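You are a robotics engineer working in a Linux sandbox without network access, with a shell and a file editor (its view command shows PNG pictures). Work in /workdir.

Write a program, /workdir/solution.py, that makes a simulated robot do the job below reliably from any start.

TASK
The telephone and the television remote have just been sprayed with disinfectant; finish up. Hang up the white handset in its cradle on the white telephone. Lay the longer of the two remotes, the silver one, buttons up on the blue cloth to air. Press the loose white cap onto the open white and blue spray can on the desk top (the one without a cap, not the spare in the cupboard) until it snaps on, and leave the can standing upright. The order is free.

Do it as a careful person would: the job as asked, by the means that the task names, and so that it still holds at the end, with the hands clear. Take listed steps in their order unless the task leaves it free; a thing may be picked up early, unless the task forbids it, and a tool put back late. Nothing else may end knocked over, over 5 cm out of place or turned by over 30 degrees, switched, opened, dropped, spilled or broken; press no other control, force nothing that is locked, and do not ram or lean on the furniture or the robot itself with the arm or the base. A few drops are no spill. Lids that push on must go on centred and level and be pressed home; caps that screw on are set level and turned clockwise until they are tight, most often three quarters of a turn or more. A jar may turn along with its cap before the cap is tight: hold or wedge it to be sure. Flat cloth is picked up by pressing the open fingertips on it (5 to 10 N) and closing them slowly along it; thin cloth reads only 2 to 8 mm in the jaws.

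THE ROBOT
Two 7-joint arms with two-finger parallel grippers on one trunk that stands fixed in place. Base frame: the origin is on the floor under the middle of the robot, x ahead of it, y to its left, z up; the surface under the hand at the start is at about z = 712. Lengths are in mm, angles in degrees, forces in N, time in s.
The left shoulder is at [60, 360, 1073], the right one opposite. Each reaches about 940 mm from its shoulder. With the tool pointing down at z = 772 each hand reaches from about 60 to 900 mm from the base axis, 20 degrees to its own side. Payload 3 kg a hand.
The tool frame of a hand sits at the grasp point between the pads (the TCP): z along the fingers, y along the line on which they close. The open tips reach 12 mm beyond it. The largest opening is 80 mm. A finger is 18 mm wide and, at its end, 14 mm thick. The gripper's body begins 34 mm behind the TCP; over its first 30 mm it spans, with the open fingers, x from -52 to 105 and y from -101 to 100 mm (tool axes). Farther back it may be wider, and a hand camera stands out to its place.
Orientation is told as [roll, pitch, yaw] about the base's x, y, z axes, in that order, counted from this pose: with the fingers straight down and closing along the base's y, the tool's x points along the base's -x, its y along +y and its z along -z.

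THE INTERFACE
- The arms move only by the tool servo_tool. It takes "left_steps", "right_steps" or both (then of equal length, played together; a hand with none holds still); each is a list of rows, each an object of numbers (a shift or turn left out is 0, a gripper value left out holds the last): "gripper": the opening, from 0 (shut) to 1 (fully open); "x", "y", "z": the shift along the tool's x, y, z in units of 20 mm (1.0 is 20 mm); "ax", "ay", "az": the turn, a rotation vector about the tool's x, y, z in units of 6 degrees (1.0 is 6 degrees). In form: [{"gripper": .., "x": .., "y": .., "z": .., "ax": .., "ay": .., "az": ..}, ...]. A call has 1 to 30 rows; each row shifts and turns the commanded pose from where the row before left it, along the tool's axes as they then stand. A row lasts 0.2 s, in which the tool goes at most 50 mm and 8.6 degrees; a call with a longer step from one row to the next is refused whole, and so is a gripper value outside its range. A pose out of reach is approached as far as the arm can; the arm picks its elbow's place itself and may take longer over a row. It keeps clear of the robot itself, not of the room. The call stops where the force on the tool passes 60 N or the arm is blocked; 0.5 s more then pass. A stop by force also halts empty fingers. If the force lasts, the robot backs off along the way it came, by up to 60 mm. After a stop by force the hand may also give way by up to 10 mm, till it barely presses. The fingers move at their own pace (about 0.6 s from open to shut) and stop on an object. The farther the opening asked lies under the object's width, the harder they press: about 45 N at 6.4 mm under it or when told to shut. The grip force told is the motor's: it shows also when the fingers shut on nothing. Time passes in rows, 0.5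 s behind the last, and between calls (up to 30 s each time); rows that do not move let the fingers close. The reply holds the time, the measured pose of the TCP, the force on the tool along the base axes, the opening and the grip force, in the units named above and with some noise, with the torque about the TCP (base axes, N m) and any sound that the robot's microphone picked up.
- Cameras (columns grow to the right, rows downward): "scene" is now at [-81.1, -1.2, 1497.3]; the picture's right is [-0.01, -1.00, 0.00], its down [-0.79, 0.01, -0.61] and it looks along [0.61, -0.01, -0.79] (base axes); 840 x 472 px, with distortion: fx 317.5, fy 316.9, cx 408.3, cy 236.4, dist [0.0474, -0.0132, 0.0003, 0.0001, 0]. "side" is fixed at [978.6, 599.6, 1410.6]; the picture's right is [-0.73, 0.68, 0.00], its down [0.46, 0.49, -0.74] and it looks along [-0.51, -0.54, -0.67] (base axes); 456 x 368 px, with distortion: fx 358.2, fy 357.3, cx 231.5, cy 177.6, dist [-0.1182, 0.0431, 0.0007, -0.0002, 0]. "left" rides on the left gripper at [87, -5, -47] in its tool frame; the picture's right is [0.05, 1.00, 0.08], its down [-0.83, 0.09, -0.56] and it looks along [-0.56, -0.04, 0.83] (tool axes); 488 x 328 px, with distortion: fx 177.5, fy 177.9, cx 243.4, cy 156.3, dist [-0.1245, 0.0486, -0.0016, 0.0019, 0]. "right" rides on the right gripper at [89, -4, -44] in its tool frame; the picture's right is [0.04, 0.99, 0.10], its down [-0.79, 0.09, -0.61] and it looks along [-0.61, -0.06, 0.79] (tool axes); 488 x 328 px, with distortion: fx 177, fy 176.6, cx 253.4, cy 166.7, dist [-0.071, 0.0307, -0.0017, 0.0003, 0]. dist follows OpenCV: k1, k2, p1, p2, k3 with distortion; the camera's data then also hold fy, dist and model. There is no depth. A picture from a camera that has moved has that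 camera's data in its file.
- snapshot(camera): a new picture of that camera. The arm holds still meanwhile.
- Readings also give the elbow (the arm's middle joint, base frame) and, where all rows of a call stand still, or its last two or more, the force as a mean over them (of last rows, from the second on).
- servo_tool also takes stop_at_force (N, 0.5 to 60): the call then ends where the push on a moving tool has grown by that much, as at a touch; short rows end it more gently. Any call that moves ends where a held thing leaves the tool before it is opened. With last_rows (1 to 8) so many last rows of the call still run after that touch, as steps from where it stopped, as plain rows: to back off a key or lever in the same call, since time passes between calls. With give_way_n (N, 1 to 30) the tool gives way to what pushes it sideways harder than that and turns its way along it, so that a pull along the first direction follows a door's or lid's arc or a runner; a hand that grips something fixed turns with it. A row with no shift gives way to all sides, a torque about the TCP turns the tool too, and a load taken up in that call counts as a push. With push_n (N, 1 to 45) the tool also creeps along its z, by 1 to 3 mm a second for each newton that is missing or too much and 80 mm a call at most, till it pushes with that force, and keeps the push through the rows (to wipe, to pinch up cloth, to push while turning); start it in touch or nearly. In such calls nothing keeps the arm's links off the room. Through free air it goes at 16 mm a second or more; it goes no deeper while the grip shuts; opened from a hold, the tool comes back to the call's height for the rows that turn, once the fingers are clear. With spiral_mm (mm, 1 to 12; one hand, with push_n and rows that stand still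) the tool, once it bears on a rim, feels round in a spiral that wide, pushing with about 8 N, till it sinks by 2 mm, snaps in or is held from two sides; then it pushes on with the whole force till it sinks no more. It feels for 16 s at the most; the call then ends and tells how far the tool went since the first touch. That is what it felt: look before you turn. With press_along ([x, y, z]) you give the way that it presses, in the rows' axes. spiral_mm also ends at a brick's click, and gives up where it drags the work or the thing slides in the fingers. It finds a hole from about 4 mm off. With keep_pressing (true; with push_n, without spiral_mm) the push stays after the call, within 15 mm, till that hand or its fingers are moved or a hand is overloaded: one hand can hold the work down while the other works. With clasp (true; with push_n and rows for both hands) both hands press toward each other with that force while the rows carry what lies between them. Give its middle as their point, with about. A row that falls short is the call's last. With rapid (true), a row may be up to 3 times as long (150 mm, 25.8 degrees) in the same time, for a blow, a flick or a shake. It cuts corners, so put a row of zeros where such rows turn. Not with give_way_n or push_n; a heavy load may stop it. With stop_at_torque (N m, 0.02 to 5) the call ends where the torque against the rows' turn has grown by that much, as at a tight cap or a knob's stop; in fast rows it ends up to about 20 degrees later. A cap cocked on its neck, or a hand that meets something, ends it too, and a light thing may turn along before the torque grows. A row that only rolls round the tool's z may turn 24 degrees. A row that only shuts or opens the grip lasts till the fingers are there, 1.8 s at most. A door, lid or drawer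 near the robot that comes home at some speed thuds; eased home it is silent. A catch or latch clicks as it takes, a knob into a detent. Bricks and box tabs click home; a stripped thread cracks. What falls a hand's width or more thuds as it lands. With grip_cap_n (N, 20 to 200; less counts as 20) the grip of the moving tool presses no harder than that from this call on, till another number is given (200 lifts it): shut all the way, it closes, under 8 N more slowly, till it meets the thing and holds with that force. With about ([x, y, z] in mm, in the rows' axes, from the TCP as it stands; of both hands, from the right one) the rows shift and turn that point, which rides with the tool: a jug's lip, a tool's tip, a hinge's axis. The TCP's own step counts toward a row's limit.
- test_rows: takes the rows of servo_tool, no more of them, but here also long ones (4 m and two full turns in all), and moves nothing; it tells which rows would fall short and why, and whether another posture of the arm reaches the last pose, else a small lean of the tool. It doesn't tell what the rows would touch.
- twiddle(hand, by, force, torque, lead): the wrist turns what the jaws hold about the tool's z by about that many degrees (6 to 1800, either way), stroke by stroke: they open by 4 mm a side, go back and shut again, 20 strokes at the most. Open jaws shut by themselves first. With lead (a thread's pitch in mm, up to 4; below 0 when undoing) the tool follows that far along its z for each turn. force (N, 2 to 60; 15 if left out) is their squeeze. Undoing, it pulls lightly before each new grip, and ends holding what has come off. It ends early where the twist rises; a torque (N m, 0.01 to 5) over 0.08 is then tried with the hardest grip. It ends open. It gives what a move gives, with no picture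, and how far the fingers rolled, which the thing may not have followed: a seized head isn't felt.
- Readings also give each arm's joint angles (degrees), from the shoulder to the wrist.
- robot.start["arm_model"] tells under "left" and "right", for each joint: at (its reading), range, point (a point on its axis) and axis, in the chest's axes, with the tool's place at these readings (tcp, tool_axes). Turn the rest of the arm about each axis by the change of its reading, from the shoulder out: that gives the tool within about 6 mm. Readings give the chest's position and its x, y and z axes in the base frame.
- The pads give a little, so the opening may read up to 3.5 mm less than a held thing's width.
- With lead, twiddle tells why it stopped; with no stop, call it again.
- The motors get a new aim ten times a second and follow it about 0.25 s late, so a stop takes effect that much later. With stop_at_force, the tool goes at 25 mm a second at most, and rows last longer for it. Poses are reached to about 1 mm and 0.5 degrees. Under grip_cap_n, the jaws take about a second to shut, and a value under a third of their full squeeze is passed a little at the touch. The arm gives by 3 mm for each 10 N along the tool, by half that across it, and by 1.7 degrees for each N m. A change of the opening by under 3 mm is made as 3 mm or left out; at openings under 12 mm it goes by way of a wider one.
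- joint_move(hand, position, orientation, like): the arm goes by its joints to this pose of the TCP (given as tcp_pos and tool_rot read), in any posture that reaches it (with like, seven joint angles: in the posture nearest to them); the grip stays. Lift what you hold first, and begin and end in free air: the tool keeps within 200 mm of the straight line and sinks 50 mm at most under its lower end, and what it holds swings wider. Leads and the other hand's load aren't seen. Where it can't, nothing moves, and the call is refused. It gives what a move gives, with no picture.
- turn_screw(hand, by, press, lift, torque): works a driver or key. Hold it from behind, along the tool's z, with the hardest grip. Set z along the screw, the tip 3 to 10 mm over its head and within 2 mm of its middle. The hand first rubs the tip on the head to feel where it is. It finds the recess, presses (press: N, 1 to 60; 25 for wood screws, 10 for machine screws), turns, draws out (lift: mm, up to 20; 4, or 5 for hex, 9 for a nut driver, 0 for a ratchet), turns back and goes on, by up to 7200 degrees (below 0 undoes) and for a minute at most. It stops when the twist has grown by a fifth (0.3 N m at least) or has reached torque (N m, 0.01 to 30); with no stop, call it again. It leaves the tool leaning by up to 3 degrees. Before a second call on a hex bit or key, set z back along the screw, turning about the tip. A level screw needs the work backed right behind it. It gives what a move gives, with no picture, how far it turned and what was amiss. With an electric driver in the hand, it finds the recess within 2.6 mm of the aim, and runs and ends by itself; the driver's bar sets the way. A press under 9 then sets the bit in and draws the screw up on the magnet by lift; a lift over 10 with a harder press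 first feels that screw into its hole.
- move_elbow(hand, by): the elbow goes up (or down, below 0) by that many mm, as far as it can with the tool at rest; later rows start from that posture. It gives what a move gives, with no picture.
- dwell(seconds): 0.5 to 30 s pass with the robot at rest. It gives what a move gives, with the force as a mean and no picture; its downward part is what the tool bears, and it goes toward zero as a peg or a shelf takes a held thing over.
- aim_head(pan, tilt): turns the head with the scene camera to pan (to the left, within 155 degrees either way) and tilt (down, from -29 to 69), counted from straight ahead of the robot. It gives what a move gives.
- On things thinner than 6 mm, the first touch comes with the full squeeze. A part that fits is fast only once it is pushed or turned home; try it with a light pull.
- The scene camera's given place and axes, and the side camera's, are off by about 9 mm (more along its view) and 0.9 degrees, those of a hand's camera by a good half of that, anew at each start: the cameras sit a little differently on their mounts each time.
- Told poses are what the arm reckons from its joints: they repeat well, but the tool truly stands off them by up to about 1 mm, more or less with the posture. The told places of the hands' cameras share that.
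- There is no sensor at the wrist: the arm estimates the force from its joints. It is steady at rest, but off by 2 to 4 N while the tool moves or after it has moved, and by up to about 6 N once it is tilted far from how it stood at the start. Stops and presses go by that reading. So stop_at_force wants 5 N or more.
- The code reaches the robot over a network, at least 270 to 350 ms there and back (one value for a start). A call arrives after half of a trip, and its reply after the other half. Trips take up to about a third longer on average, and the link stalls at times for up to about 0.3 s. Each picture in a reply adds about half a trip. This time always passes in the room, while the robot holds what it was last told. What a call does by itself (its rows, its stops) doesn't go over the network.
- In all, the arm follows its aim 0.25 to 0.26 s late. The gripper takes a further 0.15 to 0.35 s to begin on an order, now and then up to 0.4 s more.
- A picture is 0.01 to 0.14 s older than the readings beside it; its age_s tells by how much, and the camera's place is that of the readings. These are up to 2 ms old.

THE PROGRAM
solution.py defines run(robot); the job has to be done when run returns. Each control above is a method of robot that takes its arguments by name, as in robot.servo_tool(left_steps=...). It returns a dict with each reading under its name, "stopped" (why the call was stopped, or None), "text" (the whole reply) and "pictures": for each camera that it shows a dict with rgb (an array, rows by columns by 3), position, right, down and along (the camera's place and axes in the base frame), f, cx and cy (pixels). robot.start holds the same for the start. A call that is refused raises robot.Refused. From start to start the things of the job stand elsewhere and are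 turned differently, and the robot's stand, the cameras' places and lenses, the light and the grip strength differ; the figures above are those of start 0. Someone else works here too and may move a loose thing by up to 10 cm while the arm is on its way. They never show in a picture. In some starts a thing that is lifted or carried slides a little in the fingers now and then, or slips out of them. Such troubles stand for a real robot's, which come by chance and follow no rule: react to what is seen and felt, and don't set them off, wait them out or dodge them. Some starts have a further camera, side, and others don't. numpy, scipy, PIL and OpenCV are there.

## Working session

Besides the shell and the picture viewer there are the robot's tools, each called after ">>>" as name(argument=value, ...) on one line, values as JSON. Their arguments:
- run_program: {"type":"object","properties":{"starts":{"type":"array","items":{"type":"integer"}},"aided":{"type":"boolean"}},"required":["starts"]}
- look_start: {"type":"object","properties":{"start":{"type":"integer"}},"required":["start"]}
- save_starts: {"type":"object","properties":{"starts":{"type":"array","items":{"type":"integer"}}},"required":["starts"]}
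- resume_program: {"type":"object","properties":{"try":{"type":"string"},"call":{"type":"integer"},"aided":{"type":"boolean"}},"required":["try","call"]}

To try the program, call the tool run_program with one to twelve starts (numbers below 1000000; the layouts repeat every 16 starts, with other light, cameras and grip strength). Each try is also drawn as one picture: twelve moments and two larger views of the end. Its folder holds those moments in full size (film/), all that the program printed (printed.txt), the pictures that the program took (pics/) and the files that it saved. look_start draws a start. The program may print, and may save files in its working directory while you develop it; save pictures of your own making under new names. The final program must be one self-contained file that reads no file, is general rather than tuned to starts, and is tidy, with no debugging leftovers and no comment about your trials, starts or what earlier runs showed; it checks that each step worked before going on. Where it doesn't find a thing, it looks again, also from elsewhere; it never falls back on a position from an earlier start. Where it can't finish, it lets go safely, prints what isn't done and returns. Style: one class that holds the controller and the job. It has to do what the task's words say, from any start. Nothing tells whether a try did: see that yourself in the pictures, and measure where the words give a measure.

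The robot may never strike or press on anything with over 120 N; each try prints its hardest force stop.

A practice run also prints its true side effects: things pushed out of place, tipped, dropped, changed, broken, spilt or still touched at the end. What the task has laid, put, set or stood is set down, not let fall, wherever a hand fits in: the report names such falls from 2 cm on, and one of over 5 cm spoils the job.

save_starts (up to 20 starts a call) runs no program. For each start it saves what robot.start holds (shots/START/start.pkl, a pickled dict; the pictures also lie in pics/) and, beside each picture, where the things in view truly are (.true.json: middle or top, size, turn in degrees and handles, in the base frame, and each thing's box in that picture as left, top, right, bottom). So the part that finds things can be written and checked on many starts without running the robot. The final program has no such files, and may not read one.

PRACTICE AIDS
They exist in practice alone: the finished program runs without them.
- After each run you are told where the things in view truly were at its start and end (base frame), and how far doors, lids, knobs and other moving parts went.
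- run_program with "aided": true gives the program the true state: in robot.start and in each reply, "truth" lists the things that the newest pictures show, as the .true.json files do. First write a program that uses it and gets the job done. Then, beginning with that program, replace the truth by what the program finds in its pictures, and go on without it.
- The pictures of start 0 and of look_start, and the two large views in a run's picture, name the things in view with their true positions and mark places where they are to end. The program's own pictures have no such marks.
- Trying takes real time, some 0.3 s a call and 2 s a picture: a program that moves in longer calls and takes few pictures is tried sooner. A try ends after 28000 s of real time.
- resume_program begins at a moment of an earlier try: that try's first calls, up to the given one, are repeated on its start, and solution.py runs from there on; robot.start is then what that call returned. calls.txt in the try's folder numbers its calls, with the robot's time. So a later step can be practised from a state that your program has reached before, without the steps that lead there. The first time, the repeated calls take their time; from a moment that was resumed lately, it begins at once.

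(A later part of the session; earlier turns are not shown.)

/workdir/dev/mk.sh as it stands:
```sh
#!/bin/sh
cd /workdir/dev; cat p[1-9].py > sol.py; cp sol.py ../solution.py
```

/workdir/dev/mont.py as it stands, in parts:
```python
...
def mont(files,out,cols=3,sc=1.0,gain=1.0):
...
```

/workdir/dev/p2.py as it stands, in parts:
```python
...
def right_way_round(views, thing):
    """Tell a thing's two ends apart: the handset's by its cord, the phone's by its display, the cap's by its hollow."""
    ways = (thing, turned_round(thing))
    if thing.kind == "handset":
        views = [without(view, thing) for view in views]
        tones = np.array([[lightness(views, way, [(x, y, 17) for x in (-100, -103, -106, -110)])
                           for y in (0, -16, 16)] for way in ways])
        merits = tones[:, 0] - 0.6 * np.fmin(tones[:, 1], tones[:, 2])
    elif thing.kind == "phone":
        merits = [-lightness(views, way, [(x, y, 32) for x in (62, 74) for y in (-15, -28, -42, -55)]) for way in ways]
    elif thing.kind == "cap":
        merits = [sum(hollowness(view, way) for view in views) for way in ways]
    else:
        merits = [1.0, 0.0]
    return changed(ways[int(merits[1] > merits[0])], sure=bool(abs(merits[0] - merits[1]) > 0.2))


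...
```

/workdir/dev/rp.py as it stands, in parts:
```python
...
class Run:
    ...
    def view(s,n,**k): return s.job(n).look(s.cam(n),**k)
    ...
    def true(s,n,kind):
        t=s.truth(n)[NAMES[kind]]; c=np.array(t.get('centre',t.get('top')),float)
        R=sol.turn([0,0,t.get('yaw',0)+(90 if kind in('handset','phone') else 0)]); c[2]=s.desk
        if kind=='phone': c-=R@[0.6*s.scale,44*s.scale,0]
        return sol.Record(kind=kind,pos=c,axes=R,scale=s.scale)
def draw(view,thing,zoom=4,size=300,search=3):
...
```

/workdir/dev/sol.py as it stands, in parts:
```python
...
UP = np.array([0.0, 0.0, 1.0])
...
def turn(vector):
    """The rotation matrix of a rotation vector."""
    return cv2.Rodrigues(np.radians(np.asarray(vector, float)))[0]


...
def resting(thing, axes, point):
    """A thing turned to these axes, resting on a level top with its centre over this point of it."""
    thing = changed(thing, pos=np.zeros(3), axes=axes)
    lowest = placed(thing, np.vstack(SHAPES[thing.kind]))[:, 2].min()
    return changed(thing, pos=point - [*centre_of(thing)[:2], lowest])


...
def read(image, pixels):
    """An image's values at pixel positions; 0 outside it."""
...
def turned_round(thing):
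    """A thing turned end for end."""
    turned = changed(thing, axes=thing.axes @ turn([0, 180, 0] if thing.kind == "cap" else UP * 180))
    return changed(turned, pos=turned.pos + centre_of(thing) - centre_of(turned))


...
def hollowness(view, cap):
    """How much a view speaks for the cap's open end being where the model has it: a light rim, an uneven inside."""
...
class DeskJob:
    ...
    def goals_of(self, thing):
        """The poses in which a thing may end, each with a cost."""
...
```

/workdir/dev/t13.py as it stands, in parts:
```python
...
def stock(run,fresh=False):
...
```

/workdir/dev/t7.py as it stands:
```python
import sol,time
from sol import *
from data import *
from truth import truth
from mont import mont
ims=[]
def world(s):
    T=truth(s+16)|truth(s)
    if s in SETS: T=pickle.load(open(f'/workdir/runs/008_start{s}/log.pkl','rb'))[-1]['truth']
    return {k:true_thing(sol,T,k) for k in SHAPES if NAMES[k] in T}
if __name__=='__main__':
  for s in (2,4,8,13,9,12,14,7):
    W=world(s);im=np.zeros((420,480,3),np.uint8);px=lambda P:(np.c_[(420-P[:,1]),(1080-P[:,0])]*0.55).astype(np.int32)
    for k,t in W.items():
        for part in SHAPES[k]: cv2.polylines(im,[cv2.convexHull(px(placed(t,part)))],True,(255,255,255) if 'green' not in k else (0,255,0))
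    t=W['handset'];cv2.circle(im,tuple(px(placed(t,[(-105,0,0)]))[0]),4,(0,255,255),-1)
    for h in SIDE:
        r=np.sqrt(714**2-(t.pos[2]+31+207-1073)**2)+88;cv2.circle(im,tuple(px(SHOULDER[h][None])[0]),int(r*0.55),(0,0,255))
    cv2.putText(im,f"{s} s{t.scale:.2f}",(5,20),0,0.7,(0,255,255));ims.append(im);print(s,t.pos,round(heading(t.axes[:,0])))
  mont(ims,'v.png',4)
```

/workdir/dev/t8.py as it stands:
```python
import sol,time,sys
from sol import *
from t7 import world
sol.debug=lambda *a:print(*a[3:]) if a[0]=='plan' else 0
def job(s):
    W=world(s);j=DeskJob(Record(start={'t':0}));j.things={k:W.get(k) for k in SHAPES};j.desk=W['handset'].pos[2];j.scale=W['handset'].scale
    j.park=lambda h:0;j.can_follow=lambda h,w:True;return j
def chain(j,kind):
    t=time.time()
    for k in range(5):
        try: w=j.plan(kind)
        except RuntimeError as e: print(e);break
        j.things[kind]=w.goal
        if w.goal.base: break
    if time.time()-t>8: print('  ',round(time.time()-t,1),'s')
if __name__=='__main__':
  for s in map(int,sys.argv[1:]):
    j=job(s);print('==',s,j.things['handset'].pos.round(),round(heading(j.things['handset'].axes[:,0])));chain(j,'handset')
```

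```bash
cd /workdir/dev && cat rp.py t13.py t15.py tr.py pt.py
```

```text
# helpers: views of a recorded run, with mounts from a replay of its survey
import sys,os,pickle; sys.path.insert(0,'/workdir/dev')
import sol, numpy as np, cv2
from replay import *; from mont import mont; from data import NAMES
np.set_printoptions(suppress=True,precision=1,linewidth=200)
sol.debug=lambda *a:None
class Run:
    def __init__(s,run):
        s.run=run; s.F=Fake(run); s.R=s.F.R; f=f'/workdir/runs/{run}/bear.pkl'
        if not os.path.exists(f):
            snaps=s.F.snaps; first=[n for n in snaps if s.R[n][1]['camera']=='scene']
            k=next(i for i in range(len(snaps)) if [s.R[n][1]['camera'] for n in snaps[i:i+9]]==['scene']+['left']*4+['right']*4)
            s.mounts={}; V=[s.view(n) for n in snaps[k:k+9]]
            T=s.truth(snaps[k+8]); c=np.array(T['blue screen cloth']['centre'],float)
            pairs=sol.match_patches(V,sol.grid(c+[200,-150,0],(400,640),1.5,c[2]+9)); m=sol.solve_mounts(V,pairs)
            pickle.dump((m,sol.lowest_level(V,pairs,c[2]),snaps[k:k+9]),open(f,'wb'))
        s.mounts,s.desk,s.survey=pickle.load(open(f,'rb'))
        s.scale=float([l for l in open(f'/workdir/runs/{run}/debug.txt') if l.startswith('bearings')][0].split()[2])
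    def state(s,n):
        while 'left_tcp_pos' not in s.R[n][2] or s.R[n][0]=='snapshot': n-=1
        return s.R[n][2]
    def job(s,n):
        j=sol.DeskJob(sol.Record(start=s.state(n),snapshot=lambda camera:s.F.reply(n))); j.mounts=s.mounts
        if s.mounts: j.desk,j.scale=s.desk,s.scale
        return j
    def cam(s,n): return s.R[n][1]['camera']
    def view(s,n,**k): return s.job(n).look(s.cam(n),**k)
    def at(s,t): return min(s.F.snaps,key=lambda n:abs(s.R[n][2]['t']-t))
    def truth(s,n):
        T={}
        for r in s.R[:n+1]:
            for t in r[2].get('truth') or []: T[t['name']]=t
        return T
    def true(s,n,kind):
        t=s.truth(n)[NAMES[kind]]; c=np.array(t.get('centre',t.get('top')),float)
        R=sol.turn([0,0,t.get('yaw',0)+(90 if kind in('handset','phone') else 0)]); c[2]=s.desk
        if kind=='phone': c-=R@[0.6*s.scale,44*s.scale,0]
        return sol.Record(kind=kind,pos=c,axes=R,scale=s.scale)
def draw(view,thing,zoom=4,size=300,search=3):
    e=sol.find_edges(view,thing,search); P=sol.outline(view,thing)[1]; P=P[P[:,0]>-50]; mid=(P.min(0)+P.max(0))/2 if len(P) else view.centre
    if zoom is None: zoom=size/(np.ptp(P,axis=0).max()+20)
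    g=np.stack(np.meshgrid(*[(np.arange(size)-size/2)/zoom]*2),-1)+mid
    i=sol.read(view.rgb,g)[...,::-1]; i=i*230/np.percentile(i,99.5); i[...,0]+=60*(1-sol.read(view.clear,g)); i=np.clip(i,0,255).astype(np.uint8).copy()
    if e:
        for p,w,gap,no in zip(e.pixels,e.weight,e.gap,e.noise): cv2.circle(i,tuple(((p-mid)*zoom+size/2).round().astype(int)),1,(0,255,0) if w>0.5 and abs(gap/no)<2 else (0,0,255),-1)
    return i
# stock(run): job after take_stock on the recorded survey (cached)
from rp import *
from sol import *
def stock(run,fresh=False):
    r=Run(run); j=r.job(r.survey[-1]); j.views=[r.view(n) for n in r.survey]; f=f'/workdir/runs/{run}/stock.pkl'
    j.middle=np.array(r.truth(r.survey[-1])['blue screen cloth']['centre'],float)+[200,-150,0]
    if fresh or not os.path.exists(f):
        j.take_stock(j.views,[*STEPS,*BASE_OF.values()]); pickle.dump(j.things,open(f,'wb'))
    else:
        j.things=pickle.load(open(f,'rb')); j.take_stock(j.views,[])
    j.park=lambda h:0; j.can_follow=lambda h,w:True; j.head_view=lambda p:j.views[0]
    return j
def topimg(j,views,step=2.0):
    g=grid(j.middle+[-20,0,0],(300,520),step,j.desk+8); im=quantile([colours(v,g) for v in views]); im=np.exp(np.nan_to_num(im,nan=0))
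    im=np.clip(im*240/np.percentile(im,99.5),0,255).astype(np.uint8)[::-1,::-1,::-1].copy()
    return im,lambda P:np.round((g[-1,-1,:2]-np.atleast_2d(P)[:,:2])[:,::-1]/step).astype(np.int32)
if __name__=='__main__':
    ims=[]
    for run in sys.argv[1:]:
        j=stock(run); V=j.views
        for t in j.things.values():
            if t: V=[without(v,t) for v in V]
        im,px=topimg(j,V); desk=j.whole_desk(); light=light_map(V,desk+UP*10,0.25)
        for p in px(desk[binary_opening(light>0.3,iterations=1)][::2]): cv2.circle(im,tuple(p),0,(0,255,0),-1)
        for p in px(j.clutter): cv2.circle(im,tuple(p),1,(0,0,255),-1)
        ims.append(im)
    mont(ims,'v.png',3)
from t13 import *
import t8,time
from t8 import chain
for run in sys.argv[1:]:
    j=stock(run); cap=j.things['cap']; obs=j.obstacles('cap'); G=grasps_of(cap); W=workable(cap,G,obs)
    print(run,len(G),len(W),sorted({round(180-lean_of(g)) for g in W}),sorted({round(180-lean_of(g)) for g in varied(W)}),sorted({round(180-lean_of(g)) for g in G}))
    for yaw,pitch in ((0,0),(0,90),(0,180)):
        j.things['cap']=resting(cap,turn(UP*yaw)@turn([0,pitch,0]),cap.pos+[150,150,0]); j.tried=[]; print('--',yaw,pitch); chain(j,'cap')
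# tr.py run name... : changes of true places over a run
import sys; sys.path.insert(0,'/workdir/dev')
from replay import *; import numpy as np
from data import NAMES
last={}
for n,a,r in records(sys.argv[1]):
    for t in r.get('truth') or []:
        if t['name'] in [NAMES.get(k,k) for k in sys.argv[2:]]:
            v=np.r_[t.get('centre',t.get('top')),t.get('yaw') or 0,t.get('tilt') or 0]
            if t['name'] not in last or abs(v-last[t['name']]).max()>2.5: print(r['t'],t['name'],v.tolist()); last[t['name']]=v
# pt.py run cols scale gain times... : snapshots nearest to these robot times
import sys; sys.path.insert(0,'/workdir/dev')
from replay import *; from mont import mont
F=Fake(sys.argv[1]); ims=[]
for t in sys.argv[5:]:
    n=min(F.snaps,key=lambda n:abs(F.R[n][2]['t']-float(t))); i=cv2.imread(F.reply(n)['file'])
    if i.shape[1]>600: i=i[90:418,176:664].copy()
    cv2.putText(i,f"{n} t{F.R[n][2]['t']:.0f}",(5,15),0,0.5,(0,255,255),1); ims.append(i)
mont(ims,'/workdir/dev/v.png',int(sys.argv[2]),float(sys.argv[3]),float(sys.argv[4]))
```

```bash
cd /workdir/dev && cat > t18.py <<'E'
# t18.py run t0 t1 : cap crops + hollowness for the snapshots in a time span (cap taken as upright at its true place)
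from rp import *
from sol import *
r=Run(sys.argv[1]); ims=[]
for n in r.F.snaps:
    t=r.R[n][2]['t']
    if float(sys.argv[2])<t<float(sys.argv[3]):
        v=r.view(n); cap=r.true(n,'cap')
        print(n,t,v.camera,[round(float(hollowness(v,w)),2) for w in (cap,turned_round(cap))])
        ims.append(draw(v,cap,None,240))
mont(ims,'v.png',4)
E
python t18.py 019_start107 245 280
```

```text
120 262.9 right [0.0, 0.04]
123 269.1 right [0.0, -0.03]
126 275.4 right [0.0, 0.03]
129 278.7 scene [0.0, -0.01]
```

View /workdir/dev/v.png

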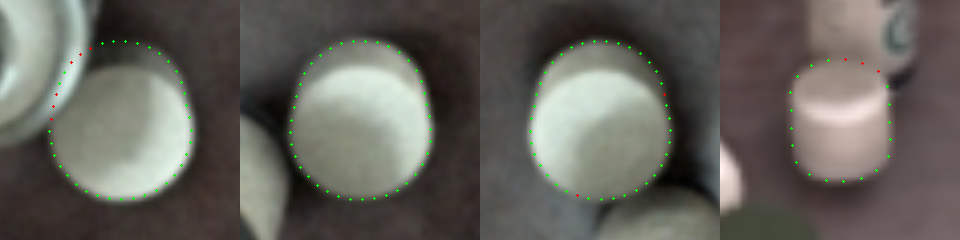

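```bash
cd /workdir/dev && cat t17.py t8.py; for r in 017_start100 017_start107 018_start100 018_start107; do echo $r; python tr.py $r cap | tail -4; done
```

```text
from rp import *
from sol import *
import glob
def hollowness(view, cap):
    """At the z=0 end."""
    eye = unit((view.pos - cap.pos) @ cap.axes)
    rim = unit(lathe([(0, 1.0)]))
    far = rim[rim @ eye < 0.1]
    tones = colours(view, placed(cap, far * np.array([18, 20, 22, 24, 25, 26, 27])[:, None, None])).mean(2)
    ridge=tones[3:].max(0)-tones[:3].mean(0)
    disc=colours(view, placed(cap, rim * np.array([6,12,18])[:, None, None])).mean(2)
    return np.nanmean(ridge),np.nanpercentile(ridge,75),np.nanstd(disc)
def sample(run,t0,t1,cap,tag):
    r=Run(run); out=[]
    if cap is None: cap=r.true(r.survey[-1],'cap')
    cap.scale=r.scale
    for n in r.F.snaps:
        if t0<=r.R[n][2]['t']<=t1:
            v=r.view(n); f=fit_outline([v],cap,freedoms(2),(3,2,2))
            if f.support<0.75 or f.seen<15: continue
            for name,c in (('open',f),('shut',turned_round(f))):
                e=-unit(v.pos-c.pos)@c.axes[:,2]; res=v.focal[0]/np.linalg.norm(v.pos-c.pos)
                if e>0.25: out.append((name+tag,run[4:],round(r.R[n][2]['t']),round(e,2),round(res,2),*np.round(hollowness(v,c),2)))
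    return out
def capat(p,z):
    z=unit(np.array(z,float)); x=unit(np.cross(z,[0.3,0.2,1.0])); return Record(kind='cap',pos=np.array(p,float),axes=np.c_[x,np.cross(z,x),z])
S=sample('018_start100',180,301,capat([524.8,232.5,823.3],[0.94,0.34,-0.02]),' side')+sample('018_start107',168,292,capat([469.6,274.6,746.9],[0.51,-0.86,0.01]),' side')+sample('018_start107',338,400,capat([501.2,302.4,764],[0,0,-1]),' up')
for s in sorted(S): print(*s)
U=[]
for d in sorted(glob.glob('/workdir/runs/01[568]_*')):
    try: U+=sample(d.split('/')[-1],20,120,None,' up')
    except Exception as e: print(d,e)
A=np.array([u[3:] for u in U],float); print(len(A)); print(np.round(np.nanpercentile(A,[0,50,95,100],axis=0),2).tolist())
import sol,time,sys
from sol import *
from t7 import world
sol.debug=lambda *a:print(*a[3:]) if a[0]=='plan' else 0
def job(s):
    W=world(s);j=DeskJob(Record(start={'t':0}));j.things={k:W.get(k) for k in SHAPES};j.desk=W['handset'].pos[2];j.scale=W['handset'].scale
    j.park=lambda h:0;j.can_follow=lambda h,w:True;return j
def chain(j,kind):
    t=time.time()
    for k in range(5):
        try: w=j.plan(kind)
        except RuntimeError as e: print(e);break
        j.things[kind]=w.goal
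        if w.goal.base: break
    if time.time()-t>8: print('  ',round(time.time()-t,1),'s')
if __name__=='__main__':
  for s in map(int,sys.argv[1:]):
    j=job(s);print('==',s,j.things['handset'].pos.round(),round(heading(j.things['handset'].axes[:,0])));chain(j,'handset')
017_start100
56.8 white spray cap [453.0, -143.0, 816.0, -161.0, 0.0]
017_start107
54.6 white spray cap [392.0, -68.0, 741.0, 174.0, 0.0]
018_start100
158.5 white spray cap [544.0, 247.0, 849.0, -176.0, 72.0]
166.1 white spray cap [544.0, 248.0, 829.0, -175.0, 72.0]
169.4 white spray cap [546.0, 245.0, 822.0, -22.0, 91.0]
171.8 white spray cap [548.0, 241.0, 822.0, -65.0, 91.0]
018_start107
309.6 white spray cap [499.0, 303.0, 794.0, -110.0, 165.0]
312.6 white spray cap [499.0, 304.0, 790.0, -110.0, 162.0]
316.4 white spray cap [499.0, 303.0, 767.0, -110.0, 162.0]
323.7 white spray cap [500.0, 304.0, 748.0, -110.0, 162.0]
```

```bash
cd /workdir/dev && python t18.py 018_start107 330 400; cat > t19.py <<'E'
# plans for a cap lying in given poses, with the handset hung up
from t13 import *
import t8
from t8 import chain
def trial(run,pos,yaw,pitch,hung=True):
    j=stock(run); j.park_both=lambda:0
    if hung: j.things['handset']=j.goals_of(j.things['handset'])[0]
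    j.things['cap']=resting(j.things['cap'],turn(UP*yaw)@turn([0,pitch,0]),np.array([*pos,j.desk])); print('--',run,pos,yaw,pitch); chain(j,'cap')
if __name__=='__main__':
    for yaw in range(0,360,60):
        trial('019_start100',(784,-118),yaw,90)
    for yaw in range(0,360,60):
        trial('019_start110',(973,-90),yaw,90)
E
time python t19.py
```

```text
170 342.3 left [0.0, 0.21]
173 348.4 left [0.0, 0.21]
176 355.0 left [0.0, 0.21]
179 358.7 scene [0.0, 0.05]
184 367.4 scene [0.0, 0.05]
187 373.6 left [0.0, 0.21]
190 380.2 left [0.0, 0.12]
193 386.6 left [0.0, 0.0]
-- 019_start100 (784, -118) 0 90
right  cost 88 at [-2.  0. 26.] 59 [180.   6.   0.] [120. -12.   0.] to [524. 201. 835.] 120 108 None 660 621
right  cost 33 at [-5.  0. 29.] 59 [-60.  48.   0.] [-20. -60.  -0.] to [ 666. -312.  945.] -20 0 can 608 390
   17.8 s
-- 019_start100 (784, -118) 60 90
neither hand has a free way to move the cap
-- 019_start100 (784, -118) 120 90
right  cost 41 at [-5.  0. 29.] 59 [120.  30.   0.] [ 60. -60.  -0.] to [ 666. -312.  945.] 60 0 can 665 441
-- 019_start100 (784, -118) 180 90
right  cost 80 at [-2.  1. 26.] 59 [ 2.  6. 20.] [-80. -12.   0.] to [ 737. -140.  835.] -130 108 None 677 637
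right  cost 31 at [-5.  2. 29.] 59 [100.  48.   0.] [ 60. -60.  -0.] to [ 666. -312.  945.] 80 0 can 680 441
   15.9 s
-- 019_start100 (784, -118) 240 90
right  cost 80 at [-2.  0. 27.] 59 [60. -6.  0.] [ 20. -24.   0.] to [667.  60. 835.] 20 108 None 659 558
right  cost 33 at [-5.  0. 29.] 59 [200.  48.   0.] [120. -60.   0.] to [ 666. -312.  945.] 120 0 can 525 635
   15.8 s
-- 019_start100 (784, -118) 300 90
right  cost 50 at [-5.  0. 29.] 59 [-60.  30.   0.] [-20. -60.  -0.] to [ 666. -312.  945.] -20 0 can 708 390
-- 019_start110 (973, -90) 0 90
neither hand has a free way to move the cap
-- 019_start110 (973, -90) 60 90
neither hand has a free way to move the cap
-- 019_start110 (973, -90) 120 90
neither hand has a free way to move the cap
-- 019_start110 (973, -90) 180 90
neither hand has a free way to move the cap
-- 019_start110 (973, -90) 240 90
neither hand has a free way to move the cap
-- 019_start110 (973, -90) 300 90
neither hand has a free way to move the cap
real	1m34.212s
user	1m34.820s
sys	0m0.459s
```

View /workdir/dev/v.png

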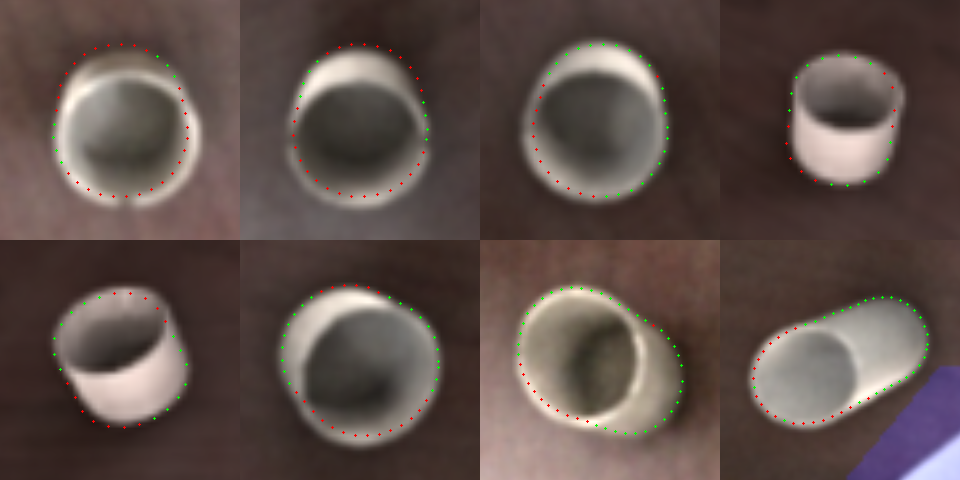

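```bash
cd /workdir/dev && python - <<'E'
import re
s=open('p2.py').read()
s=s.replace("merits = [sum(hollowness(view, way) for view in views) for way in ways]","merits = [sum(hollowness(view, way) for view in views) + 0.18 * way.axes[2, 2] for way in ways]")
open('p2.py','w').write(s)
E
cd .. && sh dev/mk.sh && python -c "import solution"
```

```text
(no output)
```

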